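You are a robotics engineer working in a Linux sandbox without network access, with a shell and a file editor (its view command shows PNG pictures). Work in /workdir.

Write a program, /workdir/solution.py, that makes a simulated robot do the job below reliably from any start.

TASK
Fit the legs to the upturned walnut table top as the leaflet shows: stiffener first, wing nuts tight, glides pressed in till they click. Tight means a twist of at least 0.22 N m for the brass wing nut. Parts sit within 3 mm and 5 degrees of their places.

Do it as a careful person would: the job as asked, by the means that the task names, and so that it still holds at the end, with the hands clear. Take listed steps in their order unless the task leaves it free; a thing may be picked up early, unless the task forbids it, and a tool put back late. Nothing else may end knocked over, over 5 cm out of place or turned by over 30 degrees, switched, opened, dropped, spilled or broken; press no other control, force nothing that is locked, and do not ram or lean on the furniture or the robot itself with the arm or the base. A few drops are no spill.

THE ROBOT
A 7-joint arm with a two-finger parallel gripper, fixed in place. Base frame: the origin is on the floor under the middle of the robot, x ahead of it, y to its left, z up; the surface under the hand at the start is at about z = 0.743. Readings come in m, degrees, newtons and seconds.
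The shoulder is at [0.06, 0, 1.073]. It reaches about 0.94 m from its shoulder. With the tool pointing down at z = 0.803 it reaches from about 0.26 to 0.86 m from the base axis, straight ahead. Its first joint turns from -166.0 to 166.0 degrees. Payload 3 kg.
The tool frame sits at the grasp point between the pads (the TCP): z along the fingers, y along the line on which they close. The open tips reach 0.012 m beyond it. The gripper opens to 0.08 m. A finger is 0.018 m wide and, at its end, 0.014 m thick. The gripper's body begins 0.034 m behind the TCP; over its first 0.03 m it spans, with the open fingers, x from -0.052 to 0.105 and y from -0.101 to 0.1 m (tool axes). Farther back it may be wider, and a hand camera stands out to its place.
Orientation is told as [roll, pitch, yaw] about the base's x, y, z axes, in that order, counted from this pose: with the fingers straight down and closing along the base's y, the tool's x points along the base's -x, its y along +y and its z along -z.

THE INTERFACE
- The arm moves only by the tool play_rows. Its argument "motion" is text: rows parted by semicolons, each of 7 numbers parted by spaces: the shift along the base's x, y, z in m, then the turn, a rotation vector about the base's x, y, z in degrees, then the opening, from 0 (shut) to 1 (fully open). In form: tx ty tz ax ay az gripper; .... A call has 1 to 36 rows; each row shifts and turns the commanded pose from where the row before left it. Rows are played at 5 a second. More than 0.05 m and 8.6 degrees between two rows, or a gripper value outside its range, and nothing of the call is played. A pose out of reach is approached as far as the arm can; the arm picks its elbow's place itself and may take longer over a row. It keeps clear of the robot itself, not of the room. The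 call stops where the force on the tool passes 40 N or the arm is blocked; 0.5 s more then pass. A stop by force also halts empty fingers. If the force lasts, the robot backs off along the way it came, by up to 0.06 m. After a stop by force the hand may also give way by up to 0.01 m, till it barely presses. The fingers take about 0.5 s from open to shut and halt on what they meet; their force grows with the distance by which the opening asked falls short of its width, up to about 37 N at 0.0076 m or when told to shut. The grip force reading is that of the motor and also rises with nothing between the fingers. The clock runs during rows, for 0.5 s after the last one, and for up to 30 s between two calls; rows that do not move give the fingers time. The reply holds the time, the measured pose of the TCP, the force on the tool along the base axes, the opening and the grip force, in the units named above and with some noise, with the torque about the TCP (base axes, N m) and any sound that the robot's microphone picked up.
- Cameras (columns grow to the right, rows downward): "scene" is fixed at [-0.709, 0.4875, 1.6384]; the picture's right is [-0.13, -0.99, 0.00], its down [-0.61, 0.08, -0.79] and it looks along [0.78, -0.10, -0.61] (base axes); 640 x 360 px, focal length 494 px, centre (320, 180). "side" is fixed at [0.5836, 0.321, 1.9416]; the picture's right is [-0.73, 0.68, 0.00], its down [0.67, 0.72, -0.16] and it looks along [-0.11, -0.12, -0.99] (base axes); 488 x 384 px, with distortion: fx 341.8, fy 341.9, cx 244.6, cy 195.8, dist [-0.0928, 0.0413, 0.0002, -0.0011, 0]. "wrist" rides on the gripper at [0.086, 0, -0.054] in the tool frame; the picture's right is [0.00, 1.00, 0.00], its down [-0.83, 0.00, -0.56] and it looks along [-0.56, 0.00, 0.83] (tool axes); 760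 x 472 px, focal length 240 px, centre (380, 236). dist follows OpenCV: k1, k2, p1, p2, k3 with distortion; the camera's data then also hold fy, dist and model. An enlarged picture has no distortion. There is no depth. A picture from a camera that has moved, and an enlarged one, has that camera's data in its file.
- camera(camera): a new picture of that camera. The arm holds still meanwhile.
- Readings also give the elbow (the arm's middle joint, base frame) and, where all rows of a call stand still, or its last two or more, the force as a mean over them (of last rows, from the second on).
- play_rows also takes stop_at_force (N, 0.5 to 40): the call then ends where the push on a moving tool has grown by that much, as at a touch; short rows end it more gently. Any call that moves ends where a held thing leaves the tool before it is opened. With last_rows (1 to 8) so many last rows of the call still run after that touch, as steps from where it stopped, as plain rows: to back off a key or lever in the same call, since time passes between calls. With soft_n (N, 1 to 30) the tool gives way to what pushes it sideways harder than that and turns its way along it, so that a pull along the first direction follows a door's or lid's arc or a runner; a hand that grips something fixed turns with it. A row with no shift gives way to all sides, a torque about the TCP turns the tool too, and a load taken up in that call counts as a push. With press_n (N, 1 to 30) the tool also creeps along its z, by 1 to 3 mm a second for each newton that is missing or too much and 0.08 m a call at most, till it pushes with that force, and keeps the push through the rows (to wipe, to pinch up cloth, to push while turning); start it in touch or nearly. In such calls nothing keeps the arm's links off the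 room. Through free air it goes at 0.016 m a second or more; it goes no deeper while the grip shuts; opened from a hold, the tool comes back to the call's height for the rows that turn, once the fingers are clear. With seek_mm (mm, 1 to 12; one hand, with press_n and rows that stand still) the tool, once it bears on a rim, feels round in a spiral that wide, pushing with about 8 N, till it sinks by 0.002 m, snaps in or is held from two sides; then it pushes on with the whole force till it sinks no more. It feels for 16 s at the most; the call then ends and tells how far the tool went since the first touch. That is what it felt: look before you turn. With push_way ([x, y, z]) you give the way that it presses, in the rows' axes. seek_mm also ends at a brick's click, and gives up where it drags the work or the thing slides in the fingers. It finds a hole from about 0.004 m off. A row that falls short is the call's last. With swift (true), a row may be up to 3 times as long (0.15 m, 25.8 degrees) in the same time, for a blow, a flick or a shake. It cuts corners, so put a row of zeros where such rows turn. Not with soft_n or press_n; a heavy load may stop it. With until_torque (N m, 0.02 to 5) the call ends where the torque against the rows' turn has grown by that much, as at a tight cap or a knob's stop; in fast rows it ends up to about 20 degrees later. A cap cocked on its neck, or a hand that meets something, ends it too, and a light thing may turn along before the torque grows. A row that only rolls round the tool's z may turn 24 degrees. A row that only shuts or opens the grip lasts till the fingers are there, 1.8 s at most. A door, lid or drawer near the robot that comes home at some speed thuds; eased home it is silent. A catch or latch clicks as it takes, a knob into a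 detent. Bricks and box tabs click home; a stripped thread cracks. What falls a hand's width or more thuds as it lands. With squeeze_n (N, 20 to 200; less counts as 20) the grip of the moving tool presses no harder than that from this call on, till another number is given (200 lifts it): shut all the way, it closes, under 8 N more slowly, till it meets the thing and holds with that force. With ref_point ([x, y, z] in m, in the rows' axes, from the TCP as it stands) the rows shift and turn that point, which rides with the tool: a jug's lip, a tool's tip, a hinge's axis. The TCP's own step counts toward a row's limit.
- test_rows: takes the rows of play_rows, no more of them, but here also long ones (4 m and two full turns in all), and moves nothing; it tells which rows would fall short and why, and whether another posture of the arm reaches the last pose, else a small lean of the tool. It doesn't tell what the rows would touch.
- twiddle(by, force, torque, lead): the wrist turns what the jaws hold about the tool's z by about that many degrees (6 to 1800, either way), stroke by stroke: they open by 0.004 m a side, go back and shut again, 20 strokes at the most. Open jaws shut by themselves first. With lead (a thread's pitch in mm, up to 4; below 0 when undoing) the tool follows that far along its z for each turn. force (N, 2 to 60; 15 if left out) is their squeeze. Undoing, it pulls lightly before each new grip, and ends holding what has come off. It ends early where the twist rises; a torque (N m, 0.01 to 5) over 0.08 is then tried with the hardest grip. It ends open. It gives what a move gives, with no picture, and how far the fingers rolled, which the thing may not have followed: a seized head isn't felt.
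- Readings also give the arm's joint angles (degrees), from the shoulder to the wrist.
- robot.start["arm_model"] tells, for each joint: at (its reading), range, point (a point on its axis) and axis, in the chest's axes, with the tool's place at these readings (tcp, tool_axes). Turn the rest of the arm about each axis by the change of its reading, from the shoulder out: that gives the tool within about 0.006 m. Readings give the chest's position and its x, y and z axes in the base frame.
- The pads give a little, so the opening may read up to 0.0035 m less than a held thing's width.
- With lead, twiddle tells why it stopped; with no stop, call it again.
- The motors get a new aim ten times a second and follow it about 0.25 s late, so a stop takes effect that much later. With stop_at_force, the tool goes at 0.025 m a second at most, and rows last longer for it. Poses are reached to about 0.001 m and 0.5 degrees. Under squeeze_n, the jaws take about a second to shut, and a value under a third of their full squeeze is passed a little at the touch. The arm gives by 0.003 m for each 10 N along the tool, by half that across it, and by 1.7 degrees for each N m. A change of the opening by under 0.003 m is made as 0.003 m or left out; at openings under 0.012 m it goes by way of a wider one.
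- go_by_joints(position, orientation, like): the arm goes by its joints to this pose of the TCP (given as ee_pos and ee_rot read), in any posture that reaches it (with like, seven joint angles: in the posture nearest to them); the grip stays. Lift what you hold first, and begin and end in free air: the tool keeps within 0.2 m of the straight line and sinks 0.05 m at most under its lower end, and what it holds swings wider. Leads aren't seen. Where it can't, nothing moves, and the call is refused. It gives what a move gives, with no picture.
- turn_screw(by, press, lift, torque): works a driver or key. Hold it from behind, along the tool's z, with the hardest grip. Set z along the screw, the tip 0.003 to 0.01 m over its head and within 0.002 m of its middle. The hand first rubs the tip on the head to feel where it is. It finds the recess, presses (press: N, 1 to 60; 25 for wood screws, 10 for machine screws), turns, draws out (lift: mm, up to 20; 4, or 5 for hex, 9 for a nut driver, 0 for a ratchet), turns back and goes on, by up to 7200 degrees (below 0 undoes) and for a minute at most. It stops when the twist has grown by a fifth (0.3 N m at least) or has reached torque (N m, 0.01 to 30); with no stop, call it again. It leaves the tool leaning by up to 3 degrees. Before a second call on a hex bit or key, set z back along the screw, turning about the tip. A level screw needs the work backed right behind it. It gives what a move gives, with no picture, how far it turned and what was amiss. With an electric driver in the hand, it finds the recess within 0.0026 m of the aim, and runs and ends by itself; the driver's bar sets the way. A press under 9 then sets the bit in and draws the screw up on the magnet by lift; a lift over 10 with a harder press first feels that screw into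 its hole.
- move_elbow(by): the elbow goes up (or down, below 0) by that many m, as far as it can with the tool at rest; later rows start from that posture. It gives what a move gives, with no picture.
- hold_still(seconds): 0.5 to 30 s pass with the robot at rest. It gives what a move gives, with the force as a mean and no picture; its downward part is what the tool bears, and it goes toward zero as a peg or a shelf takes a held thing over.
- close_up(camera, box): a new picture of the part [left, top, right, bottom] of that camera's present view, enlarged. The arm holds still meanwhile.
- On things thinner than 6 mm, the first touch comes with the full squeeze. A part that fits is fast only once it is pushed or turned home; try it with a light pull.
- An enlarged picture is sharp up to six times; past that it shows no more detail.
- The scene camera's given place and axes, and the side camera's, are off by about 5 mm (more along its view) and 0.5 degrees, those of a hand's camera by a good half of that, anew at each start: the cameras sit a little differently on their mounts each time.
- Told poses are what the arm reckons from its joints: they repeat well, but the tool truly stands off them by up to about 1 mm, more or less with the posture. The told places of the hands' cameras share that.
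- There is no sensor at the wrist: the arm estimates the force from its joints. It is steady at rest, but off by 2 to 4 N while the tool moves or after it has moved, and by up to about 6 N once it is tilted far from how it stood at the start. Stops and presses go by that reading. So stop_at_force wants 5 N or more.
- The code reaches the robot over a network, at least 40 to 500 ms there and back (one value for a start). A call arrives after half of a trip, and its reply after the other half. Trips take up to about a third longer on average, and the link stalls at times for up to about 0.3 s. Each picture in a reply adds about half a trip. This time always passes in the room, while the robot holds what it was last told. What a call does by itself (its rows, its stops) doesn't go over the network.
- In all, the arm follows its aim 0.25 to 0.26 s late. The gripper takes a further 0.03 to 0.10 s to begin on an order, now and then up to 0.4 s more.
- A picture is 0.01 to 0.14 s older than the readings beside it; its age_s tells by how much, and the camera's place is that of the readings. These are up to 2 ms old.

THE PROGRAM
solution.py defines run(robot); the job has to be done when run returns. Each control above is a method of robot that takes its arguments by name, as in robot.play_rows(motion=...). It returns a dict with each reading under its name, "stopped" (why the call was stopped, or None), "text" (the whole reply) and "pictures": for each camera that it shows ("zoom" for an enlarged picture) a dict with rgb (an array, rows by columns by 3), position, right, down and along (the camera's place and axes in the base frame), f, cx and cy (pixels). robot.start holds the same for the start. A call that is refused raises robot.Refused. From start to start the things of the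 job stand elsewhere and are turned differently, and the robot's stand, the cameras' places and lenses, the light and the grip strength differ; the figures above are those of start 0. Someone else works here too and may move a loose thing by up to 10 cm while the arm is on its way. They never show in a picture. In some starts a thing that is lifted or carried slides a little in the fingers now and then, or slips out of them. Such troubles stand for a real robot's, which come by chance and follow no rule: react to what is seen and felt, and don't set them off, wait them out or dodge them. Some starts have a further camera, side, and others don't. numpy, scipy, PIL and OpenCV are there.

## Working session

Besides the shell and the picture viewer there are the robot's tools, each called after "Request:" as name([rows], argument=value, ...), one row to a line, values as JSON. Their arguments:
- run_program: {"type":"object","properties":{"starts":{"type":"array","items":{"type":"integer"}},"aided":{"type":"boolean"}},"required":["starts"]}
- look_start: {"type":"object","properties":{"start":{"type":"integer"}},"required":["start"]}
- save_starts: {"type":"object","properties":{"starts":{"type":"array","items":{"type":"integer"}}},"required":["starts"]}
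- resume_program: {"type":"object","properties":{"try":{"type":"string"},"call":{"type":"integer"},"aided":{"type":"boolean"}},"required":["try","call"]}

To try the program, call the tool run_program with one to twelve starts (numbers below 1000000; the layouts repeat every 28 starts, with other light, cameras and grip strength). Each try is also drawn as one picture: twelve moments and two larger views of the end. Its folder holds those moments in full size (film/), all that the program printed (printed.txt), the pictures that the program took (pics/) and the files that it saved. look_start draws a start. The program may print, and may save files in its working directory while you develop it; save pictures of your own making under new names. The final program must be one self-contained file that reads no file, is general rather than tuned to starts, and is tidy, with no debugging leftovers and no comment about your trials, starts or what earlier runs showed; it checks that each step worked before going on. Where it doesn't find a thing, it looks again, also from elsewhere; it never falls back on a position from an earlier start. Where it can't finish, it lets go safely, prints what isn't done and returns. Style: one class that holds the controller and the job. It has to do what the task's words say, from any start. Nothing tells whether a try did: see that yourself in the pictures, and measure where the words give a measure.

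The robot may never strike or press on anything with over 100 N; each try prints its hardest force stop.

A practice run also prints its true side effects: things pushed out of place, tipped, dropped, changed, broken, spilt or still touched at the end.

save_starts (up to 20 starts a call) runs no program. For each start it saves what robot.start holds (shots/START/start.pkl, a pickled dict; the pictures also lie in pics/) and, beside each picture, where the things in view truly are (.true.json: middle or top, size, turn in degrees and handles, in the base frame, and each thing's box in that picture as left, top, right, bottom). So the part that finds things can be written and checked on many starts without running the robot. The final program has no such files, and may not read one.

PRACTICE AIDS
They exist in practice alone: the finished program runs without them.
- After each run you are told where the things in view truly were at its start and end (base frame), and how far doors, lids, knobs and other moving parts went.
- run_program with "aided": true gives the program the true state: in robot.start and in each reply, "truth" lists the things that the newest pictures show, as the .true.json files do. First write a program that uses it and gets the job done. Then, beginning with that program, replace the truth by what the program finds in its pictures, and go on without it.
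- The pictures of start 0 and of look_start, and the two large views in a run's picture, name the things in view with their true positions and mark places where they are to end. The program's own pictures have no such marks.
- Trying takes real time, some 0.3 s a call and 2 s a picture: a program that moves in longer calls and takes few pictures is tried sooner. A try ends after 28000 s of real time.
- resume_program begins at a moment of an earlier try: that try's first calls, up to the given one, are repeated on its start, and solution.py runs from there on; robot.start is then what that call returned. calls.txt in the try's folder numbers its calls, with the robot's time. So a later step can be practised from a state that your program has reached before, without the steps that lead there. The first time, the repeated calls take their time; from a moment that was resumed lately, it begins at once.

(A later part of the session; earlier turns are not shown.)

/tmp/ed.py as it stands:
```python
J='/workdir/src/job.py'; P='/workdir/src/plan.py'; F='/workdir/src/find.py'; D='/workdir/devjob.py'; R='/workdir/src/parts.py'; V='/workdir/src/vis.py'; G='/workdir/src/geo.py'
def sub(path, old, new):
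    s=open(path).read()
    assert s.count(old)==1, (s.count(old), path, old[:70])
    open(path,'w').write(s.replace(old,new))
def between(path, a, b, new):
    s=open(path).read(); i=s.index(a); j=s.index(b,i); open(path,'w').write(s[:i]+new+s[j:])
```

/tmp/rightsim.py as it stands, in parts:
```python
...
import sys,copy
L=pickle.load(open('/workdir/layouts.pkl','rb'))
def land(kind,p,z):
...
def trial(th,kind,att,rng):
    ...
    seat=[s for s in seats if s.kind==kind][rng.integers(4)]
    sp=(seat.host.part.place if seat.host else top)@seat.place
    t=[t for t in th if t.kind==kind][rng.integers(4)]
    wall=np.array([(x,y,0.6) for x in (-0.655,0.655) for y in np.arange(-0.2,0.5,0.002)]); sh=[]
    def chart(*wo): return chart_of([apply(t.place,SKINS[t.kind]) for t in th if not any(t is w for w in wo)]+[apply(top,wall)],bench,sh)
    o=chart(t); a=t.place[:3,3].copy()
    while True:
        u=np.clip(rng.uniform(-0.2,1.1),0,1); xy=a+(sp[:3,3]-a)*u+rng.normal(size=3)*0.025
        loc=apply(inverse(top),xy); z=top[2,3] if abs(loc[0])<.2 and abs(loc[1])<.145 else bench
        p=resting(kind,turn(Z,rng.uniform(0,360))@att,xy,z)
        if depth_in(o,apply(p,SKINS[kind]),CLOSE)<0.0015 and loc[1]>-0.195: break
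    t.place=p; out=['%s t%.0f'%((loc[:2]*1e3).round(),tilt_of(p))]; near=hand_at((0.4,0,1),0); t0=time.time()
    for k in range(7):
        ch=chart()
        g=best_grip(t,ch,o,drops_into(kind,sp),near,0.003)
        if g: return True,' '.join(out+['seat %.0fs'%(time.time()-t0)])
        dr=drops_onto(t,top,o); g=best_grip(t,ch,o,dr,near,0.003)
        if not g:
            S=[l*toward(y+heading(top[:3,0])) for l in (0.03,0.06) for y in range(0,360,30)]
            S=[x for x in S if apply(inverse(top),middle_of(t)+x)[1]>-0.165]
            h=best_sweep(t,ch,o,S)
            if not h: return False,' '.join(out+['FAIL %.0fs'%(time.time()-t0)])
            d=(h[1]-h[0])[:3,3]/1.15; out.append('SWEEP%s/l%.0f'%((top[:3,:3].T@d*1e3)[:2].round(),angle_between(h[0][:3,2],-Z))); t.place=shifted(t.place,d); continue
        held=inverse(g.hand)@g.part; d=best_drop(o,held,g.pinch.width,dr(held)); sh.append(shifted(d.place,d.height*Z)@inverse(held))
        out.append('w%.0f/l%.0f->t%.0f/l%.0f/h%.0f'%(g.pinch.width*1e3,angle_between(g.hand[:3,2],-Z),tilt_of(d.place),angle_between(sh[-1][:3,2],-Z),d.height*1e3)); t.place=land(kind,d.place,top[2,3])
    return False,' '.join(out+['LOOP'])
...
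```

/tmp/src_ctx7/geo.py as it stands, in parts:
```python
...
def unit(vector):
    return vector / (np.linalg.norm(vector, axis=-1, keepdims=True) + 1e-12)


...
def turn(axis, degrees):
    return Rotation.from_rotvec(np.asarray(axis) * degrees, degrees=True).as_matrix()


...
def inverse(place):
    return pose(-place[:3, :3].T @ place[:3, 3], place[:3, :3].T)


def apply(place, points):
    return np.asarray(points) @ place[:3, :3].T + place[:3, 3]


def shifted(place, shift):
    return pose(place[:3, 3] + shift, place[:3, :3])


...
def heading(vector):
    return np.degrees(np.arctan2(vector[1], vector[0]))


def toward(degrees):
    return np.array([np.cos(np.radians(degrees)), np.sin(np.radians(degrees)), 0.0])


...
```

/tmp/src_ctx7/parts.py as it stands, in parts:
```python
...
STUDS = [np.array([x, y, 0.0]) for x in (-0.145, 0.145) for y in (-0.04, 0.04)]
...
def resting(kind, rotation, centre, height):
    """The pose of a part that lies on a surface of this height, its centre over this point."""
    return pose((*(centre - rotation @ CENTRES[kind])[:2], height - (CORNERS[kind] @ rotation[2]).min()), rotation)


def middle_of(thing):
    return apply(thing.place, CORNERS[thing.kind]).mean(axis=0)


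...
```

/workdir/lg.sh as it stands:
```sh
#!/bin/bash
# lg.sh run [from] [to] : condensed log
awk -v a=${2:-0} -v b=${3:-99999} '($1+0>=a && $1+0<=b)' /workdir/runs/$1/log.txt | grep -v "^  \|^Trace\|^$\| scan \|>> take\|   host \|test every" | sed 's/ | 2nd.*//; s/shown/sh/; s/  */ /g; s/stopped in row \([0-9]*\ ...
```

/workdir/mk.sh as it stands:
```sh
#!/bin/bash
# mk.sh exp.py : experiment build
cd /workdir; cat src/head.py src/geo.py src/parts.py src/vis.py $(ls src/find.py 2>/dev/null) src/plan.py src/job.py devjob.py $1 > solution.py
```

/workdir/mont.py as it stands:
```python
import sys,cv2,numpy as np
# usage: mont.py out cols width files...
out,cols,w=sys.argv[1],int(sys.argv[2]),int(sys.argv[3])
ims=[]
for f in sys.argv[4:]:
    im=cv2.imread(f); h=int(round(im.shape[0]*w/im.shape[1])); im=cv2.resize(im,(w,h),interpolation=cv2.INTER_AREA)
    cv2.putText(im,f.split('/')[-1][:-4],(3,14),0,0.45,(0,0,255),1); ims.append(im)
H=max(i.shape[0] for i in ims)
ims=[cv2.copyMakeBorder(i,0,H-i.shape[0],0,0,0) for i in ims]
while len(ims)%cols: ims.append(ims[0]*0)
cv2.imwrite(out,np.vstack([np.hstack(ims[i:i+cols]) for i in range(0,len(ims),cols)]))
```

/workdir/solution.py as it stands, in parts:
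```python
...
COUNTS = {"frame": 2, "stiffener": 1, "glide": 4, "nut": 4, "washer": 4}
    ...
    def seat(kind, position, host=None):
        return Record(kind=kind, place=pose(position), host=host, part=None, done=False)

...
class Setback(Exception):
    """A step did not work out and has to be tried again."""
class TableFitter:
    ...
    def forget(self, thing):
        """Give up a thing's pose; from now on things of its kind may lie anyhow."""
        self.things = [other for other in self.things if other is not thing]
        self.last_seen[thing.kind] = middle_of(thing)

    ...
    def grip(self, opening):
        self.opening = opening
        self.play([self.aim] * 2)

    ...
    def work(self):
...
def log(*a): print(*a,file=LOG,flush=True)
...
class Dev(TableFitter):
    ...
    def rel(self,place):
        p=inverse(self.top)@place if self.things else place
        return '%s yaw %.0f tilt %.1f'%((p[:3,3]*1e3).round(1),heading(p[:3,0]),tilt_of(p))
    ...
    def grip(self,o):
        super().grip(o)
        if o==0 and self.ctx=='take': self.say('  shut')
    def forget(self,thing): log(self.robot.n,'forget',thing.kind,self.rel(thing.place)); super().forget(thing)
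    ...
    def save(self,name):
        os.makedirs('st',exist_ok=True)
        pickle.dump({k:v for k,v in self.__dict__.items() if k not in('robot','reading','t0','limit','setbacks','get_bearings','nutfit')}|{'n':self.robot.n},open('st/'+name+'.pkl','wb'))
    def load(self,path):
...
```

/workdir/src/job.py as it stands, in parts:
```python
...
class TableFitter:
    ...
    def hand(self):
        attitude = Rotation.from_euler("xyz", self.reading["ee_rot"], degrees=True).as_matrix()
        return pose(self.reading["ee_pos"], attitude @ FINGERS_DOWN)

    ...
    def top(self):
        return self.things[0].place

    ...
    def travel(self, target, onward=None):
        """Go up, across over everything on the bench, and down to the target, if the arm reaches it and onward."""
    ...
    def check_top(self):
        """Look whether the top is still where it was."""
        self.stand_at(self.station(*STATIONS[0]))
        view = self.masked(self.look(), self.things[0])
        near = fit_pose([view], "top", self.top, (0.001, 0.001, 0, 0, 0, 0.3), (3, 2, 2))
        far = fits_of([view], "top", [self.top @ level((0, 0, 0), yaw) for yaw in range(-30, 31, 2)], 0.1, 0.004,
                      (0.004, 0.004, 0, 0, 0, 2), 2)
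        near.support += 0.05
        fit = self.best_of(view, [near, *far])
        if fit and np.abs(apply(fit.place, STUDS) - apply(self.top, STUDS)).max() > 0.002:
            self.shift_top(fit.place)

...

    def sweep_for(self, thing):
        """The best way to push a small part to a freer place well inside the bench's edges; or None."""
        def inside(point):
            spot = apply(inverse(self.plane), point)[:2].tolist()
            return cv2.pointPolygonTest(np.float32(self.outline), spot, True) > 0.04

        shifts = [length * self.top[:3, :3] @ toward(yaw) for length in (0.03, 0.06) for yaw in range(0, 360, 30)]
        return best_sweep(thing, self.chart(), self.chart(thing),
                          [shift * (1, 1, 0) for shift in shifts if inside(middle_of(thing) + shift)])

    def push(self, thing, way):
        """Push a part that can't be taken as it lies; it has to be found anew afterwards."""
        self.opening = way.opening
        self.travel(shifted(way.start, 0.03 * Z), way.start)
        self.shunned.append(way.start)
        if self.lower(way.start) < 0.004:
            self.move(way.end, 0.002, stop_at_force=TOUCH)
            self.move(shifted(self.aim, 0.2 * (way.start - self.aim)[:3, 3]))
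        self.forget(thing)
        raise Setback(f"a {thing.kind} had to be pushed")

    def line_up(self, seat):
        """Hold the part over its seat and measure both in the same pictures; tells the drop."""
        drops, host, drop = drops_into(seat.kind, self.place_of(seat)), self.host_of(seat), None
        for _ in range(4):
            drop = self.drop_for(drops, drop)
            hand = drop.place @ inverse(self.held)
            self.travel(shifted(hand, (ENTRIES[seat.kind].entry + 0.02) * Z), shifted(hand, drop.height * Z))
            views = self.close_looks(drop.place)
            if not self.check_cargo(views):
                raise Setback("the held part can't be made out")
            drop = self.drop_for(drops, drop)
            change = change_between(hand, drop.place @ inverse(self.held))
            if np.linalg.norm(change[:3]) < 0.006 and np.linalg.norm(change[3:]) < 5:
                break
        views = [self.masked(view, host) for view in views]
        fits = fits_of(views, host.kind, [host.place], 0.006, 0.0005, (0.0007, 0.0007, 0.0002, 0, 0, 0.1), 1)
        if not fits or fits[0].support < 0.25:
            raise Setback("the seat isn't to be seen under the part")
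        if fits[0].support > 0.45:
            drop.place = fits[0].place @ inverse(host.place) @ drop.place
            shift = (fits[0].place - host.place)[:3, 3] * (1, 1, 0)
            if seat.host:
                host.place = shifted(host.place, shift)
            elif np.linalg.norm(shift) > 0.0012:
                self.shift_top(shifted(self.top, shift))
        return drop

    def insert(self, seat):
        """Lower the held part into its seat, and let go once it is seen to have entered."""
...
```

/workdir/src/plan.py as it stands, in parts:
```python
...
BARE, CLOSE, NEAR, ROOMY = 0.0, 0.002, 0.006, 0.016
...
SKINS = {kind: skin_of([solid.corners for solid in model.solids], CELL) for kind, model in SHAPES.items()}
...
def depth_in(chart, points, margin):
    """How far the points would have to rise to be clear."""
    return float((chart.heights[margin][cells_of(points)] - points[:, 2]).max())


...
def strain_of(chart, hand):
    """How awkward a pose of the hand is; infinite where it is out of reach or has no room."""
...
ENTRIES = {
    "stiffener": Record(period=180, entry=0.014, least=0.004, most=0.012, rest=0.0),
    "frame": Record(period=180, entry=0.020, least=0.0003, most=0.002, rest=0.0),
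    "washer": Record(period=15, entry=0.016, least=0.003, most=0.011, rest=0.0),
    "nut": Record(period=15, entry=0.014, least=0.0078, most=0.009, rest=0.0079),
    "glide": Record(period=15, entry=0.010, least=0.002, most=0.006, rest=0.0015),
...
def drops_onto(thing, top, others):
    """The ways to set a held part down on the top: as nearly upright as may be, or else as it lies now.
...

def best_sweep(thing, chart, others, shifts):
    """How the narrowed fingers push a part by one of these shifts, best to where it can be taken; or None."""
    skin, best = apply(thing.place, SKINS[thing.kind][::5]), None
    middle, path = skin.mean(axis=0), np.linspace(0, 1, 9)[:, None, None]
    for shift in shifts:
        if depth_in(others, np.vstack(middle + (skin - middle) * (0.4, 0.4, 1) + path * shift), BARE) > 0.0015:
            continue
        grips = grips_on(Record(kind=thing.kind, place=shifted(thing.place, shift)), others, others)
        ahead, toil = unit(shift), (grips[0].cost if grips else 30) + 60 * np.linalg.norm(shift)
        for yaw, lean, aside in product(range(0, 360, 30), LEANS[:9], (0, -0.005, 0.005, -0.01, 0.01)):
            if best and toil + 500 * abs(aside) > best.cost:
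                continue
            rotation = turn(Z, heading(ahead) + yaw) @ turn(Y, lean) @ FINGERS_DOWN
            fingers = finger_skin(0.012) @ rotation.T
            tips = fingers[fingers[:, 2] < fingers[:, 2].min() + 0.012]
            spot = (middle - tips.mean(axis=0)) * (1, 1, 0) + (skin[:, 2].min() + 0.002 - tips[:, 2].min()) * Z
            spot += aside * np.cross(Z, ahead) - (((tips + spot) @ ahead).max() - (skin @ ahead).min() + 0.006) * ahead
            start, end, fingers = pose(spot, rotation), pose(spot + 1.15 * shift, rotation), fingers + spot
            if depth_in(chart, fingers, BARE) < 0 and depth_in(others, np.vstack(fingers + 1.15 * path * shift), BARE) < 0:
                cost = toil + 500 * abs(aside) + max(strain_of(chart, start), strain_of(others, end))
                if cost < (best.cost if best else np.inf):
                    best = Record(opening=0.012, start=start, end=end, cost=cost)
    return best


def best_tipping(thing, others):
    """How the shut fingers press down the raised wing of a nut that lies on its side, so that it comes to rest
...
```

```bash
cd /workdir; python3 - <<'EOF'
import sys; sys.path.insert(0,'/tmp')
from ed import *
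S='/tmp/rightsim.py'
sub(S,"        dr=drops_onto(t,top,o); g=best_grip","""        w=best_tipping(t,o)
        if w: out.append('TIP'); t.place=resting(kind,turn(Z,heading(t.place[:3,2])+90)@turn(X,121),t.place[:3,3],apply(t.place,SKINS[kind])[:,2].min()); continue
        dr=drops_onto(t,top,o); g=best_grip""")
sub(S,"d=(h[1]-h[0])[:3,3]/1.15;","h=(h.start,h.end); d=(h[1]-h[0])[:3,3]/1.15;")
sub(S,"loc=apply(inverse(top),xy); z=","loc=apply(inverse(top),xy)\n        if WALL:\n            k=np.argmax(np.abs(loc[:2])-(0.2,0.145)); loc[k]=np.sign(loc[k])*((0.2,0.145)[k]+rng.uniform(0.004,0.02)); xy=apply(top,loc)\n        z=")
sub(S,"if depth_in(o,apply(p,SKINS[kind]),CLOSE)<0.0015","if depth_in(o,apply(p,SKINS[kind]),BARE if WALL else CLOSE)<0.0015")
sub(S,"L=pickle","WALL=len(sys.argv)>4\nL=pickle")
EOF
(timeout 500 python3 /tmp/rightsim.py nut 1 21 > /tmp/o1.txt 2>&1 &) ; timeout 500 python3 /tmp/rightsim.py nut 2 21 wall > /tmp/o2.txt 2>&1; sleep 5; cut -c1-170 /tmp/o1.txt; echo; cut -c1-170 /tmp/o2.txt
```

```text
6 [300. 113.] t121 w38/l27->t40/l54/h0 seat 2s
13 [ 60. -21.] t90 TIP w38/l34->t40/l47/h0 seat 3s
6 [295. -49.] t0 seat 0s
4 [ 300. -102.] t121 w38/l27->t40/l54/h0 seat 3s
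4 [ 346. -120.] t90 TIP w38/l27->t40/l54/h0 seat 3s
3 [69. 16.] t0 seat 0s
8 [416. 192.] t180 SWEEP[-52.  30.]/l34 w39/l41->t115/l24/h4 w38/l27->t40/l54/h0 seat 10s
7 [304.  25.] t121 w38/l27->t40/l54/h0 seat 3s
13 [197.  10.] t90 TIP w13/l0->t90/l18/h0 TIP w38/l27->t40/l54/h0 seat 5s
12 [-84.  21.] t0 seat 0s
10 [ 379. -125.] t121 w38/l27->t40/l54/h0 seat 3s
5 [236.  63.] t90 TIP w38/l0->t121/l0/h0 w38/l34->t40/l47/h0 seat 5s
1 [271. 189.] t0 seat 0s
4 [254.  11.] t180 w16/l20->t115/l45/h0 w13/l0->t90/l18/h0 TIP w38/l27->t40/l54/h0 seat 14s
9 [323.  88.] t121 w38/l0->t121/l0/h0 w38/l45->t32/l44/h0 seat 6s
5 [296. 113.] t90 TIP w38/l27->t40/l54/h0 seat 2s
9 [375.  61.] t0 seat 0s
8 [ 361. -114.] t121 w13/l0->t90/l18/h0 TIP w38/l27->t40/l54/h0 seat 5s
7 [72.  0.] t90 w13/l0->t90/l1/h0 TIP w38/l34->t40/l47/h0 seat 5s
5 [77. 26.] t0 seat 0s
5 [240. -30.] t180 w16/l20->t115/l45/h0 w38/l27->t40/l54/h0 seat 10s

11 [ 209. -165.] t121 w38/l0->t121/l0/h0 w38/l27->t40/l54/h0 seat 3s
4 [ 215. -188.] t90 w13/l0->t90/l1/h0 TIP w38/l27->t40/l54/h0 seat 4s
5 [220.  23.] t0 seat 0s
3 [303. 151.] t121 w38/l0->t121/l0/h0 w38/l45->t32/l44/h0 seat 6s
12 [  64. -163.] t90 FAIL 0s
11 [220.   0.] t0 seat 0s
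9 [ 209. -150.] t180 w39/l27->t115/l38/h5 w38/l27->t40/l54/h0 seat 4s
5 [219.  47.] t121 w38/l27->t40/l54/h0 seat 1s
6 [216. 156.] t90 SWEEP[ 30. -52.]/l10 w13/l10->t90/l11/h0 TIP w38/l27->t40/l54/h0 seat 5s
2 [111. 165.] t0 FAIL 3s
8 [  14. -161.] t121 SWEEP[30.  0.]/l10 SWEEP[30.  0.]/l10 SWEEP[30.  0.]/l10 SWEEP[30.  0.]/l10 SWEEP[-60.  -0.]/l27 SWEEP[30.  0.]/l10 SWEEP[30.  0.]/l10 LOOP
5 [218.  69.] t90 SWEEP[ 0. 30.]/l10 SWEEP[ -0. -30.]/l20 SWEEP[ 0. 30.]/l10 SWEEP[ -0. -30.]/l20 SWEEP[ 0. 30.]/l10 SWEEP[ -0. -30.]/l20 SWEEP[ 0. 30.]/l10 LOOP
8 [220.  -3.] t0 SWEEP[ -0. -30.]/l0 SWEEP[ -0. -30.]/l0 SWEEP[ -0. -30.]/l10 SWEEP[  0. -60.]/l10 seat 19s
10 [-218.  -23.] t180 w39/l20->t115/l45/h3 w38/l27->t40/l54/h0 seat 4s
12 [-217.  -18.] t121 w38/l34->t40/l47/h0 seat 1s
9 [220. -84.] t90 SWEEP[ -0. -30.]/l10 SWEEP[30. 52.]/l20 TIP w38/l0->t121/l0/h0 w38/l27->t40/l54/h0 seat 8s
10 [204. 189.] t0 seat 0s
10 [-216.   12.] t121 SWEEP[ 0. 30.]/l10 SWEEP[ 0. 30.]/l10 SWEEP[ 0. 30.]/l10 SWEEP[ 0. 30.]/l34 SWEEP[-0. 60.]/l34 SWEEP[-52.  30.]/l10 w13/l10->t90/l8/h0 LOOP
1 [-219.  -28.] t90 SWEEP[-0. 30.]/l10 SWEEP[-0. 30.]/l10 SWEEP[-0. 30.]/l10 SWEEP[-0. 30.]/l10 SWEEP[-0. 30.]/l34 SWEEP[-0. 30.]/l10 SWEEP[15. 26.]/l10 LOOP
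2 [216. 172.] t0 seat 0s
9 [ 215. -162.] t180 w16/l20->t115/l45/h0 w38/l27->t40/l54/h0 seat 6s
```

```bash
cd /workdir; python3 - <<'EOF'
import sys; sys.path.insert(0,'/tmp')
from ed import *
S='/tmp/rightsim.py'
sub(S,"for l in (0.03,0.06) for y in range(0,360,30)]","for l in (0.04,0.1) for y in range(0,360,15)]")
sub(S,"[1]>-0.165]","[1]>min(-0.165,apply(inverse(top),middle_of(t))[1]-0.003)]")
sub(P,"ahead, toil = unit(shift), (grips[0].cost if grips else 30) + 60 * np.linalg.norm(shift)","ahead, length = unit(shift), np.linalg.norm(shift)\n        toil = grips[0].cost + 60 * length if grips else 40 - 60 * length")
between(J,'    def sweep_for(self, thing):','    def push(','''    def sweep_for(self, thing):
        """The best way to push a small part to a freer place, but not towards the bench's edge; or None."""
        def inland(shift):
            spot = apply(inverse(self.plane), middle_of(thing) + shift)[:2]
            return cv2.pointPolygonTest(np.float32(self.outline), spot.tolist(), True)

        shifts = [length * toward(heading(self.top[:3, 0]) + yaw) for length in (0.04, 0.1) for yaw in range(0, 360, 15)]
        shifts = [shift for shift in shifts if inland(shift) > min(0.04, inland(0) - 0.003)]
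        return best_sweep(thing, self.chart(), self.chart(thing), shifts)

''')
EOF
(timeout 550 python3 /tmp/rightsim.py glide 3 16 wall > /tmp/o1.txt 2>&1 &) ; timeout 550 python3 /tmp/rightsim.py nut 2 21 wall > /tmp/o2.txt 2>&1; sleep 5; cut -c1-190 /tmp/o1.txt; echo; grep "SWEEP\|FAIL" /tmp/o2.txt | cut -c1-190
```

```text
11 [-218.  189.] t180 FAIL 18s
3 [-216.   20.] t90 SWEEP[   0. -100.]/l10 SWEEP[  0. 100.]/l34 SWEEP[   0. -100.]/l10 SWEEP[  0. 100.]/l34 SWEEP[   0. -100.]/l10 SWEEP[  0. 100.]/l34 SWEEP[   0. -100.]/l10 LOOP
13 [-219. -192.] t48 seat 0s
2 [-210.  240.] t180 w26/l27->t104/l49/h0 w26/l27->t117/l0/h0 w26/l41->t104/l35/h0 w26/l27->t117/l0/h0 w26/l34->t104/l42/h0 w26/l0->t48/l42/h0 seat 24s
8 [-219.  -98.] t90 SWEEP[-10. -39.]/l10 seat 2s
2 [-206. -193.] t48 seat 0s
2 [-215.  172.] t180 w26/l45->t104/l31/h0 w26/l0->t48/l42/h0 seat 5s
2 [-210. -168.] t90 SWEEP[-35.  20.]/l34 seat 2s
10 [-289.  154.] t48 seat 0s
3 [-229. -160.] t180 w26/l41->t104/l35/h0 w26/l0->t48/l42/h0 seat 9s
1 [217. -97.] t90 w26/l10->t48/l32/h0 seat 1s
2 [-218.  157.] t48 SWEEP[10. 39.]/l10 seat 2s
11 [-209. -173.] t180 w26/l45->t104/l31/h0 w26/l0->t48/l42/h0 seat 8s
0 [-218.  -64.] t90 seat 0s
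4 [-297.  157.] t48 SWEEP[ 10. -39.]/l20 seat 3s

12 [  64. -163.] t90 FAIL 1s
6 [216. 156.] t90 SWEEP[ 35. -20.]/l10 TIP w38/l0->t121/l0/h0 w13/l0->t90/l18/h0 TIP w38/l27->t40/l54/h0 seat 11s
2 [111. 165.] t0 FAIL 3s
8 [  14. -161.] t121 SWEEP[-100.   -0.]/l10 SWEEP[-40.  -0.]/l10 SWEEP[-100.   -0.]/l10 w13/l20->t90/l2/h0 TIP w38/l34->t40/l47/h0 seat 7s
5 [218.  69.] t90 SWEEP[  0. 100.]/l20 SWEEP[-28.  28.]/l10 w13/l0->t90/l1/h0 TIP w38/l27->t40/l54/h0 seat 8s
8 [220.  -3.] t0 SWEEP[10. 39.]/l10 seat 7s
9 [220. -84.] t90 SWEEP[10. 39.]/l20 w13/l20->t90/l17/h0 TIP w38/l27->t40/l54/h0 seat 6s
10 [-216.   12.] t121 SWEEP[   0. -100.]/l10 SWEEP[  0. 100.]/l34 SWEEP[   0. -100.]/l10 SWEEP[  0. 100.]/l34 SWEEP[   0. -100.]/l10 SWEEP[  0. 100.]/l34 SWEEP[   0. -100.]/l10 LOOP
1 [-219.  -28.] t90 SWEEP[-10. -39.]/l10 w13/l10->t90/l9/h0 TIP w38/l34->t40/l47/h0 seat 6s
```

```bash
cd /workdir; cat > /tmp/inj.py <<'EOF'
INJECT={'nut':1,'glide':1}
class Inj(Dev):
    carries=None
    def line_up(self,seat):
        if self.carries is None:
            self.rng=np.random.default_rng(int(abs(self.robot.start['ee_pos'][0]*1e5))); self.carries={k:sorted(self.rng.choice(COUNTS[k],n,replace=False)) for k,n in INJECT.items()}; self.count={k:0 for k in COUNTS}; self.prev=None
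        self.due=False
        if self.prev is not self.cargo:
            self.prev=self.cargo; self.due=self.count[seat.kind] in self.carries.get(seat.kind,()); self.count[seat.kind]+=1
        return Dev.line_up(self,seat)
    due=False
    def play(self,way,**k):
        if self.due and self.cargo and len(way)>8:
            self.due=False; n=int(self.rng.uniform(0.15,0.8)*len(way))
            Dev.play(self,way[:n]); log(self.robot.n,'INJECT',self.cargo.kind,self.rel(self.cargo.place))
            self.forget(self.cargo); self.cargo=None; self.grip(self.width+0.015)
            raise Setback('injected')
        return Dev.play(self,way,**k)
def run(robot):
    c=Inj(robot); c.limit=16
    try: c.work()
    except Exception: s=traceback.format_exc(); log(s); print(s[-200:])
    print('calls',c.robot.n,'setbacks',c.setbacks,'%.0fs'%(time.time()-c.t0)); log('END')
EOF
python3 - <<'EOF'
import sys; sys.path.insert(0,'/tmp')
from ed import *
sub(D,"'get_bearings','nutfit')","'get_bearings','nutfit','rng','prev')")
EOF
./mk.sh /tmp/inj.py; python3 -m pyflakes solution.py 2>/dev/null | head
```

```text
(no output)
```

Request:
run_program(starts=[1,2])

```text
start 1: the program ran to its end; ended at 1643 s after 787 calls; force stops 0; side effects: none; picture: runs/050_start1/film.png
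truly, at the start (base frame, m): steel stiffener middle [0.639, 0.21, 0.747], turned 46.0 degrees; steel leg frame middle [0.216, 0.633, 0.8], turned -47.0 degrees; steel leg frame middle [0.576, 0.236, 0.8], turned -39.0 degrees; wide washer middle [0.09, 0.61, 0.767], turned -44.0 degrees; wide washer middle [0.132, 0.653, 0.767], turned -44.0 degrees; wide washer middle [0.174, 0.696, 0.767], turned -44.0 degrees; wide washer middle [0.215, 0.739, 0.767], turned -44.0 degrees; brass wing nut middle [0.596, 0.059, 0.75], turned 3.0 degrees; white glide middle [0.113, 0.836, 0.75], turned -25.0 degrees; brass wing nut middle [0.725, 0.393, 0.75], turned 150.0 degrees; white glide middle [0.038, 0.777, 0.75], turned 68.0 degrees; brass wing nut middle [0.777, 0.178, 0.75], turned -55.0 degrees; white glide middle [0.09, 0.503, 0.75], turned 101.0 degrees; brass wing nut middle [0.66, 0.122, 0.75], turned -144.0 degrees; white glide middle [0.404, 0.726, 0.75], turned 92.0 degrees; walnut table top middle [0.403, 0.445, 0.766], turned -45.0 degrees
truly, at the end (base frame, m): steel stiffener middle [0.404, 0.444, 0.764], turned 135.0 degrees; steel leg frame middle [0.3, 0.547, 0.831], turned -45.0 degrees; steel leg frame middle [0.504, 0.343, 0.831], turned -45.0 degrees; wide washer middle [0.478, 0.314, 0.776], turned -15.0 degrees; wide washer middle [0.273, 0.519, 0.776], turned -14.0 degrees; wide washer middle [0.329, 0.576, 0.776], turned -15.0 degrees; wide washer middle [0.534, 0.371, 0.776], turned -14.0 degrees; brass wing nut middle [0.477, 0.314, 0.787], turned 70.0 degrees; white glide middle [0.415, 0.254, 0.892], turned 113.0 degrees; brass wing nut middle [0.272, 0.52, 0.787], turned 88.0 degrees; white glide middle [0.593, 0.432, 0.892], turned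 54.0 degrees; brass wing nut middle [0.534, 0.371, 0.787], turned 158.0 degrees; white glide middle [0.211, 0.458, 0.892], turned 131.0 degrees; brass wing nut middle [0.329, 0.576, 0.787], turned -5.0 degrees; white glide middle [0.389, 0.636, 0.892], turned 168.0 degrees; walnut table top middle [0.403, 0.445, 0.766], turned -45.0 degrees
Setback: injected
Setback: the part has slipped out of the fingers
Setback: the part can't be taken as it lies
Setback: injected
Setback: the seat isn't to be seen under the part
The legs are fitted.
calls 787 setbacks 5 1289s

start 2: the program ran to its end; ended at 1282 s after 684 calls; force stops 0; side effects: none; picture: runs/050_start2/film.png
truly, at the start (base frame, m): steel stiffener middle [0.576, -0.378, 0.747], turned 8.0 degrees; steel leg frame middle [0.491, 0.252, 0.8], turned -96.0 degrees; steel leg frame middle [0.452, -0.293, 0.8], turned -89.0 degrees; wide washer middle [0.41, 0.332, 0.767], turned -90.0 degrees; wide washer middle [0.47, 0.332, 0.767], turned -90.0 degrees; wide washer middle [0.53, 0.332, 0.767], turned -90.0 degrees; wide washer middle [0.59, 0.332, 0.767], turned -90.0 degrees; brass wing nut middle [0.466, -0.502, 0.75], turned -39.0 degrees; white glide middle [0.71, 0.395, 0.75], turned 121.0 degrees; brass wing nut middle [0.589, -0.48, 0.75], turned -17.0 degrees; white glide middle [0.321, 0.309, 0.75], turned 0.0 degrees; brass wing nut middle [0.615, -0.302, 0.75], turned 90.0 degrees; white glide middle [0.346, 0.368, 0.75], turned -92.0 degrees; brass wing nut middle [0.691, -0.27, 0.75], turned 123.0 degrees; white glide middle [0.59, 0.471, 0.75], turned 146.0 degrees; walnut table top middle [0.5, -0.02, 0.766], turned -90.0 degrees
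truly, at the end (base frame, m): steel stiffener middle [0.499, -0.019, 0.764], turned 90.0 degrees; steel leg frame middle [0.499, 0.125, 0.831], turned -90.0 degrees; steel leg frame middle [0.498, -0.165, 0.831], turned -90.0 degrees; wide washer middle [0.459, -0.165, 0.776], turned -60.0 degrees; wide washer middle [0.459, 0.125, 0.776], turned -60.0 degrees; wide washer middle [0.54, 0.125, 0.776], turned -75.0 degrees; wide washer middle [0.539, -0.166, 0.776], turned -45.0 degrees; brass wing nut middle [0.459, -0.165, 0.787], turned -1.0 degrees; white glide middle [0.625, 0.125, 0.892], turned 120.0 degrees; brass wing nut middle [0.539, -0.165, 0.787], turned 106.0 degrees; white glide middle [0.373, 0.125, 0.892], turned 0.0 degrees; brass wing nut middle [0.46, 0.125, 0.787], turned 16.0 degrees; white glide middle [0.624, -0.165, 0.892], turned 152.0 degrees; brass wing nut middle [0.54, 0.125, 0.787], turned 30.0 degrees; white glide middle [0.372, -0.166, 0.892], turned 101.0 degrees; walnut table top middle [0.499, -0.02, 0.766], turned -90.0 degrees
Setback: the held part can't be made out
Setback: injected
Setback: the part has slipped out of the fingers
Setback: injected
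The legs are fitted.
calls 684 setbacks 4 1100s
```

```bash
cd /workdir; cat > sb.sh <<'EOF'
#!/bin/bash
# sb.sh run [before] [after] : setbacks with context
grep -v "^$\|test every" /workdir/runs/$1/log.txt | grep -v "injected" | sed 's/ | 2nd.*//; s/shown/sh/; s/  */ /g; s/stopped in row \([0-9]*\): the \([a-z]*\).*asked.*/row \1 \2/; s/check_cargo/cc/; s/refind/rf/' | grep -B${2:-2} -A${3:-0} "SETBACK\|INJECT\|PUSH\|STAGE\|fallen\|Error" | cut -c1-${W:-135}
EOF
chmod +x sb.sh; ./sb.sh 050_start1 2 1; echo; ./sb.sh 050_start2 2 1
```

```text
310 shut pos [660.9 121.8 754.5] F [ 0.64 1.29 -1.42] Tz 0.11 w 0.0149 
311 >> insert nut t=481
313 INJECT nut [293.6 -28. 86.4] yaw 111 tilt 0.5
313 forget nut [293.6 -28. 86.4] yaw 111 tilt 0.5
--
383 forget nut [308.8 -98.7 88.1] yaw 76 tilt 0.5
383 LOST pos [552. 157.2 873.2] F [ 1.5 0.9 -1.1] Tz 0.23 w 0.0 stopped in row 8: the held thing left the tool; the commanded pose is n
383 SETBACK in line_up the part has slipped out of the fingers
383 >> recover t=626
--
579 rf glide OK [144.4 124.6 111.9] yaw 30 tilt 0.6 sup 0.81 sh 0.31 ovl 0.95
579 misfit 0.1 up 1.3
579 MOVE glide [-482.2 71.3 -10.1] yaw 45 tilt 179.8 STAGE lean 41 cost 16.5 w 0.026 [0. 0. 0.02]
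579 >> take glide t=1027
--
603 >> take glide glide t=1063
609 rf glide OK [ 2.8 58.4 13.4] yaw 0 tilt 89.7 sup 0.91 sh 1.00 ovl 0.97
609 SETBACK in take the part can't be taken as it lies
609 >> recover t=1070
615 check_top top OK [ 0.3 -2. 0. ] yaw -0 tilt 0.0 sup 0.96 sh 0.95 ovl 0.70
615 >> survey t=1076
615 MOVE glide [ 2.8 58.4 13.4] yaw 0 tilt 89.7 STAGE lean 0 cost 6.5 w 0.026 [0. 0. 0.02]
615 >> take glide t=1077
--
654 shut pos [430.6 470.1 793.4] F [ 0.07 0.61 -1.6 ] Tz 0.31 w 0.0248 
655 >> insert glide t=1119
657 INJECT glide [ 144.8 -127. 142.1] yaw 15 tilt 0.6
657 forget glide [ 144.8 -127. 142.1] yaw 15 tilt 0.6
--
665 check_top top OK [-0.4 0.1 -0. ] yaw 0 tilt 0.0 sup 0.93 sh 0.95 ovl 0.69
665 >> survey t=1134
665 MOVE glide [ 93.1 -129.7 21.1] yaw 45 tilt 179.1 STAGE lean 41 cost 15.9 w 0.026 [0. 0. 0.02]
665 >> take glide t=1136
--
690 rf glide OK [ 0.4 -89.9 13.4] yaw -2 tilt 89.7 sup 0.93 sh 1.00 ovl 0.96
693 unwind [-88.5 -38.7 136.7 110.5 26.1 85.1 -12.2] [ 41.6 1.9 10.8 116. -0.3 61.9 0. ]
693 MOVE glide [ 0.4 -89.9 13.4] yaw -2 tilt 89.7 STAGE lean 10 cost 7.8 w 0.026 [0. 0. 0.02]
693 >> take glide t=1179
--
732 >> insert glide t=1220
735 cc glide OK slip [ 0.21 -0.24 0.01 0.35 0.42 0.01] sup 1.01 sh 1.00 ovl 0.94
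735 SETBACK in line_up the seat isn't to be seen under the part
735 >> recover t=1225

229 >> insert washer t=289
232 cc washer NO slip [ 0.04 -0.14 0. 0.92 -0.09 -0.16] sup 0.55 sh 0.88 ovl 0.67
232 SETBACK in line_up the held part can't be made out
232 >> recover t=296
--
443 shut pos [ 590.8 -480.3 754.5] F [-0.37 2.43 0.31] Tz 0.08 w 0.0147 
444 >> insert nut t=730
446 INJECT nut [370.3 75.8 86.3] yaw -59 tilt 0.5
446 forget nut [370.3 75.8 86.3] yaw -59 tilt 0.5
--
472 forget nut [370.4 76.1 -10.9] yaw 122 tilt 0.5
472 LOST pos [ 576.8 -390.1 775. ] F [-0.6 1.6 -1.2] Tz -0.02 w 0.0 stopped in row 5: the held thing left the tool; the commanded pose 
472 SETBACK in take the part has slipped out of the fingers
472 >> recover t=761
--
605 shut pos [347.2 368.3 765.4] F [ 1.02 1.42 -0.12] Tz 0.12 w 0.0245 
606 >> insert glide t=1006
608 INJECT glide [-159.3 -33.7 140.7] yaw 96 tilt 0.1
608 forget glide [-159.3 -33.7 140.7] yaw 96 tilt 0.1
```

```bash
cd /workdir; W=170 ./lg.sh 050_start1 725 770 | head -30; grep "host" runs/050_start1/log.txt | awk '{printf "%s:%s ", $1, $NF}'; echo; grep "host" runs/050_start2/log.txt | awk '{printf "%s:%s ", $1, $NF}'; echo; W=150 ./lg.sh 050_start2 446 480 | head; grep "check_cargo washer" runs/050_start2/log.txt | sed 's/  */ /g' | cut -c1-120; python3 mont.py /tmp/m.png 2 760 runs/050_start1/dbg/0735* runs/050_start2/dbg/0232* runs/050_start2/dbg/0462*
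```

```text
731 shut pos [432.8 469.9 793.4] F [-1.81 0.75 -2.59] Tz 0.2 w 0.0248 
732 >> insert glide t=1220
735 cc glide OK slip [ 0.21 -0.24 0.01 0.35 0.42 0.01] sup 1.01 sh 1.00 ovl 0.94
735 SETBACK in line_up the seat isn't to be seen under the part
735 >> recover t=1225
735 >> set_down t=1225
738 cc glide OK slip [ 0.02 0.04 0.03 -0.06 0.12 -0.1 ] sup 1.04 sh 1.00 ovl 0.92
745 rf glide OK [ -0.3 -104.9 0.4] yaw 30 tilt 0.2 sup 0.95 sh 1.00 ovl 0.99
751 check_top top OK [ 0.3 -2.2 0. ] yaw -0 tilt 0.0 sup 0.90 sh 0.95 ovl 0.70
751 >> survey t=1243
751 MOVE glide [ -0.3 -104.9 0.4] yaw 30 tilt 0.2 seat lean 0 cost 0.2 w 0.026 [0. 0. 0.02]
757 rf glide OK [ -0.4 -105.1 0.6] yaw 30 tilt 0.4 sup 0.94 sh 1.00 ovl 0.98
767 shut pos [328.6 371.1 795.6] F [-0.53 1.46 -2.01] Tz 0.19 w 0.0249 
768 >> insert glide t=1260
72:0.89 109:0.96 141:0.87 167:0.87 191:0.80 215:0.90 239:1.00 264:0.92 338:0.85 408:0.96 456:0.83 502:0.74 534:0.75 565:0.59 771:0.77 
65:0.75 99:0.81 130:0.76 158:0.90 182:0.93 208:0.94 266:0.97 294:0.90 345:0.74 396:0.97 499:0.80 544:0.80 576:0.71 635:0.75 666:0.78 
446 INJECT nut [370.3 75.8 86.3] yaw -59 tilt 0.5
446 forget nut [370.3 75.8 86.3] yaw -59 tilt 0.5
447 pos [ 576.1 -390.2 871.4] F [ 0.04 0.97 -0.29] Tz 0.16 w 0.0297 thud
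447 SETBACK in line_up injected
447 >> recover t=734
454 unwind [ -9.9 33.4 -30.2 104.4 22.2 47.9 -72.4] [ 16.9 2.1 -19.7 115.9 0.6 62. -0.5]
457 check_top top OK [-0.1 -0.1 -0. ] yaw -0 tilt 0.0 sup 0.94 sh 0.95 ovl 0.70
457 >> survey t=745
457 MOVE nut [370.5 76.2 -30.8] yaw 122 tilt 0.5 seat lean 0 cost 0.8 w 0.016 [0. 0. 0.01]
463 rf nut OK [370.3 76.2 -30.6] yaw 122 tilt 0.5 sup 0.88 sh 1.00 ovl 0.95
158 check_cargo washer OK slip [ 0.25 -0.01 -0.39 0.16 0.11 0.04] sup 1.00 shown 1.00 ovl 0.35
161 check_cargo washer OK slip [ 0.28 -0.01 -0.21 0.04 0.23 0.01] sup 1.03 shown 0.62 ovl 0.79
182 check_cargo washer OK slip [-0.11 0.05 -0.57 1.53 0.38 -0. ] sup 1.05 shown 1.00 ovl 0.73
187 check_cargo washer OK slip [ 0.13 -0. -0.06 0.4 0.2 -0.01] sup 0.98 shown 0.57 ovl 0.81
208 check_cargo washer OK slip [-0.15 -0.03 -0.46 1.06 0.22 0.21] sup 1.00 shown 1.00 ovl 0.71
211 check_cargo washer OK slip [ 0.15 -0.01 -0.11 0.2 0.19 0.04] sup 1.04 shown 0.62 ovl 0.84
232 check_cargo washer NO slip [ 0.04 -0.14 0. 0.92 -0.09 -0.16] sup 0.55 shown 0.88 ovl 0.67 | 2nd washer 0.52 0.64 til
235 check_cargo washer NO slip [-0.11 -0.01 0.05 0.15 0.04 -0.03] sup 0.33 shown 1.00 ovl 0.54 | 2nd washer 0.28 0.57 ti
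266 check_cargo washer OK slip [ 0.18 -0.02 -0.58 -0.04 0.2 0. ] sup 1.05 shown 1.00 ovl 0.75
271 check_cargo washer OK slip [ 0.24 0. -0.2 -0.09 -0.28 0. ] sup 1.04 shown 0.59 ovl 0.83[ WARN:0@0.012] global loadsave.cpp:275 findDecoder imread_('runs/050_start2/dbg/0462*'): can't open/read file: check file path/integrity
Traceback (most recent call last):
  File "/workdir/mont.py", line 6, in <module>
    im=cv2.imread(f); h=int(round(im.shape[0]*w/im.shape[1])); im=cv2.resize(im,(w,h),interpolation=cv2.INTER_AREA)
                                  ^^^^^^^^
AttributeError: 'NoneType' object has no attribute 'shape'
```

View /tmp/m.png

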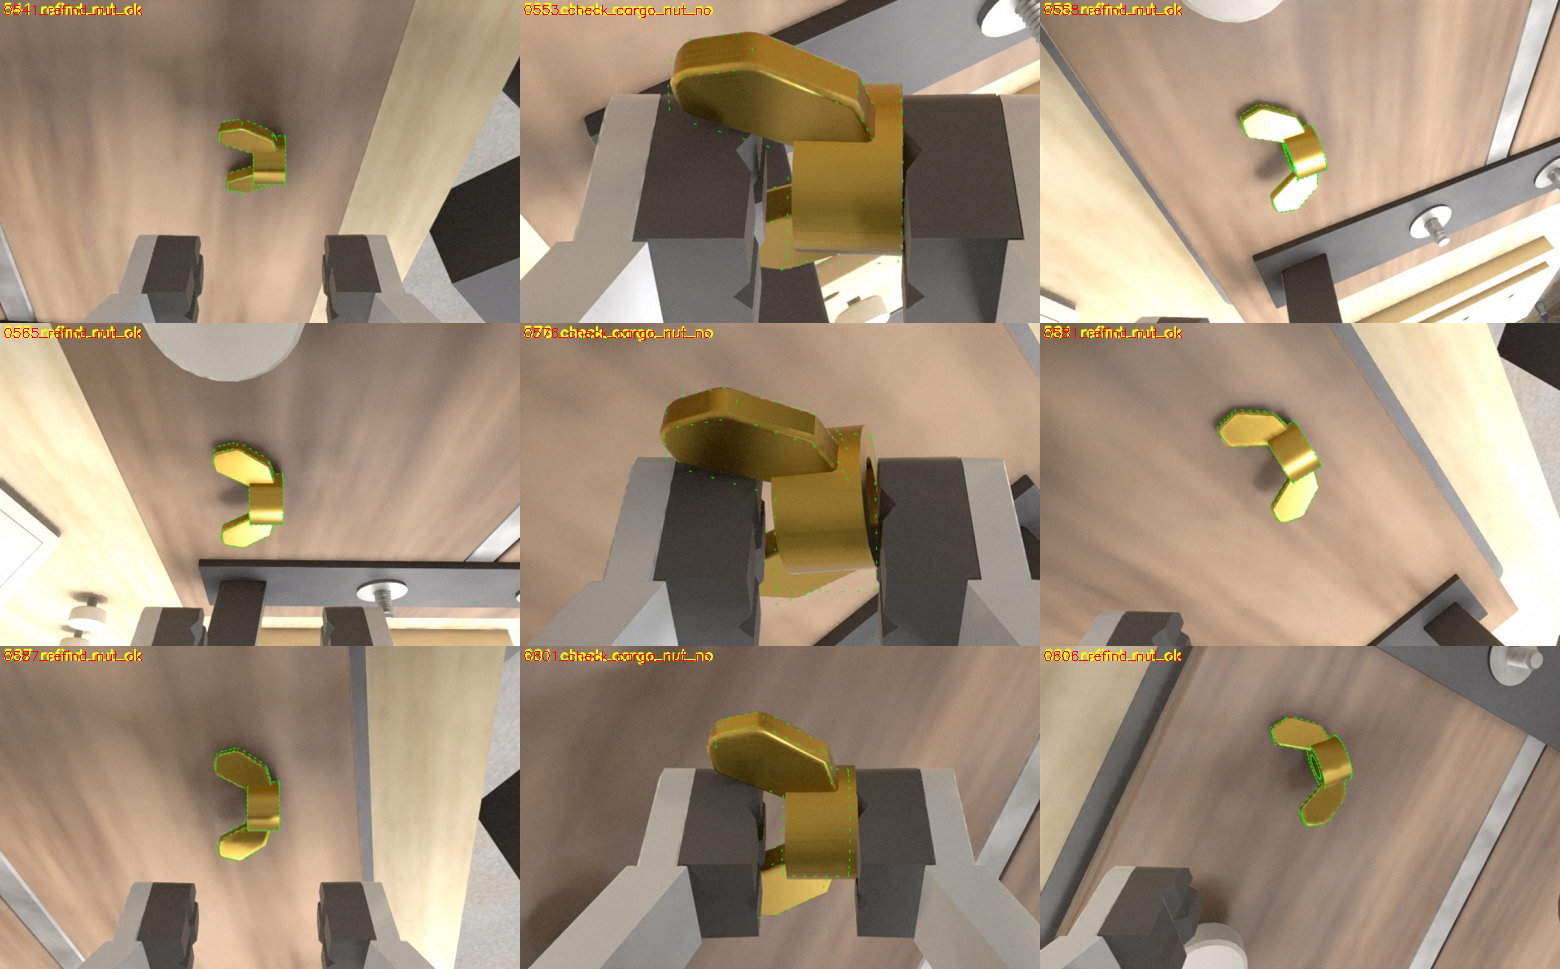

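```bash
cd /workdir; rm /tmp/m.png; python3 mont.py /tmp/m.png 2 600 runs/050_start1/dbg/0735* runs/050_start2/dbg/0232* runs/050_start2/dbg/0235* runs/050_start2/dbg/0208_check*; grep -A3 "^22[0-9] *shut" runs/050_start2/log.txt | cut -c1-150
```

```text
228   shut pos [589.8 331.4 775.5] F [ 0.    0.6  -0.22] Tz 0.1 w 0.0222  
229 >> insert washer t=289
232    check_cargo washer NO slip [ 0.04 -0.14  0.    0.92 -0.09 -0.16] sup 0.55 shown 0.88 ovl 0.67 | 2nd washer 0.52 0.64 tilt 2
232 SETBACK in line_up the held part can't be made out
```

View /tmp/m.png

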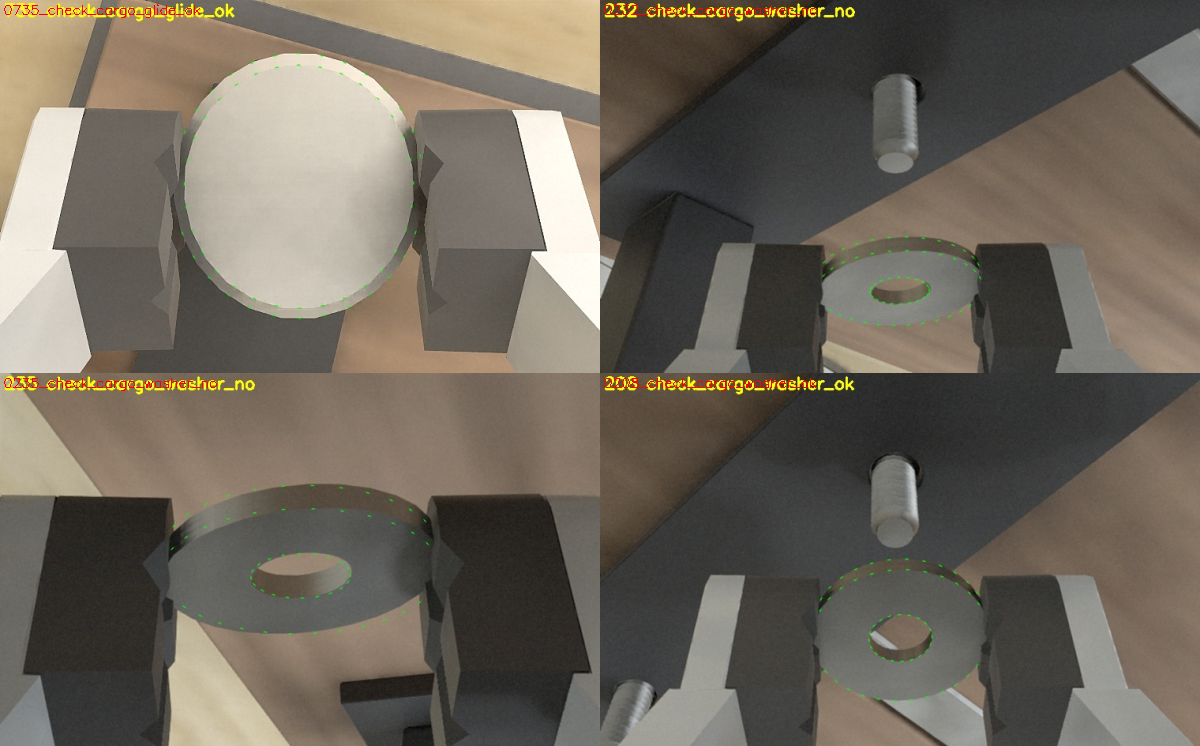

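```bash
cd /workdir; grep "TOP shifted" runs/050*/log.txt | cut -c1-120; python3 - <<'EOF'
import sys; sys.path.insert(0,'/tmp')
from ed import *
sub(P,'''def best_sweep(''','''def hovering(chart, hand, height):
    """A pose so much higher; drawn back as well where a held part would hide what lies under it from the camera."""
    above = shifted(hand, height * Z)
    back = shifted(above, -0.03 * hand[:3, 2] * (1, 1, 0))
    return back if hand[2, 0] > 0 and np.isfinite(strain_of(chart, back)) else above


def best_sweep(''')
sub(J,"self.travel(shifted(hand, (ENTRIES[seat.kind].entry + 0.02) * Z), shifted(hand, drop.height * Z))","self.travel(hovering(self.chart(), hand, ENTRIES[seat.kind].entry + 0.02), shifted(hand, drop.height * Z))")
sub(J,"apply(self.top, STUDS)).max() > 0.002:","apply(self.top, STUDS)).max() > 0.003:")
EOF
./mk.sh /tmp/inj.py
```

```text
(no output)
```

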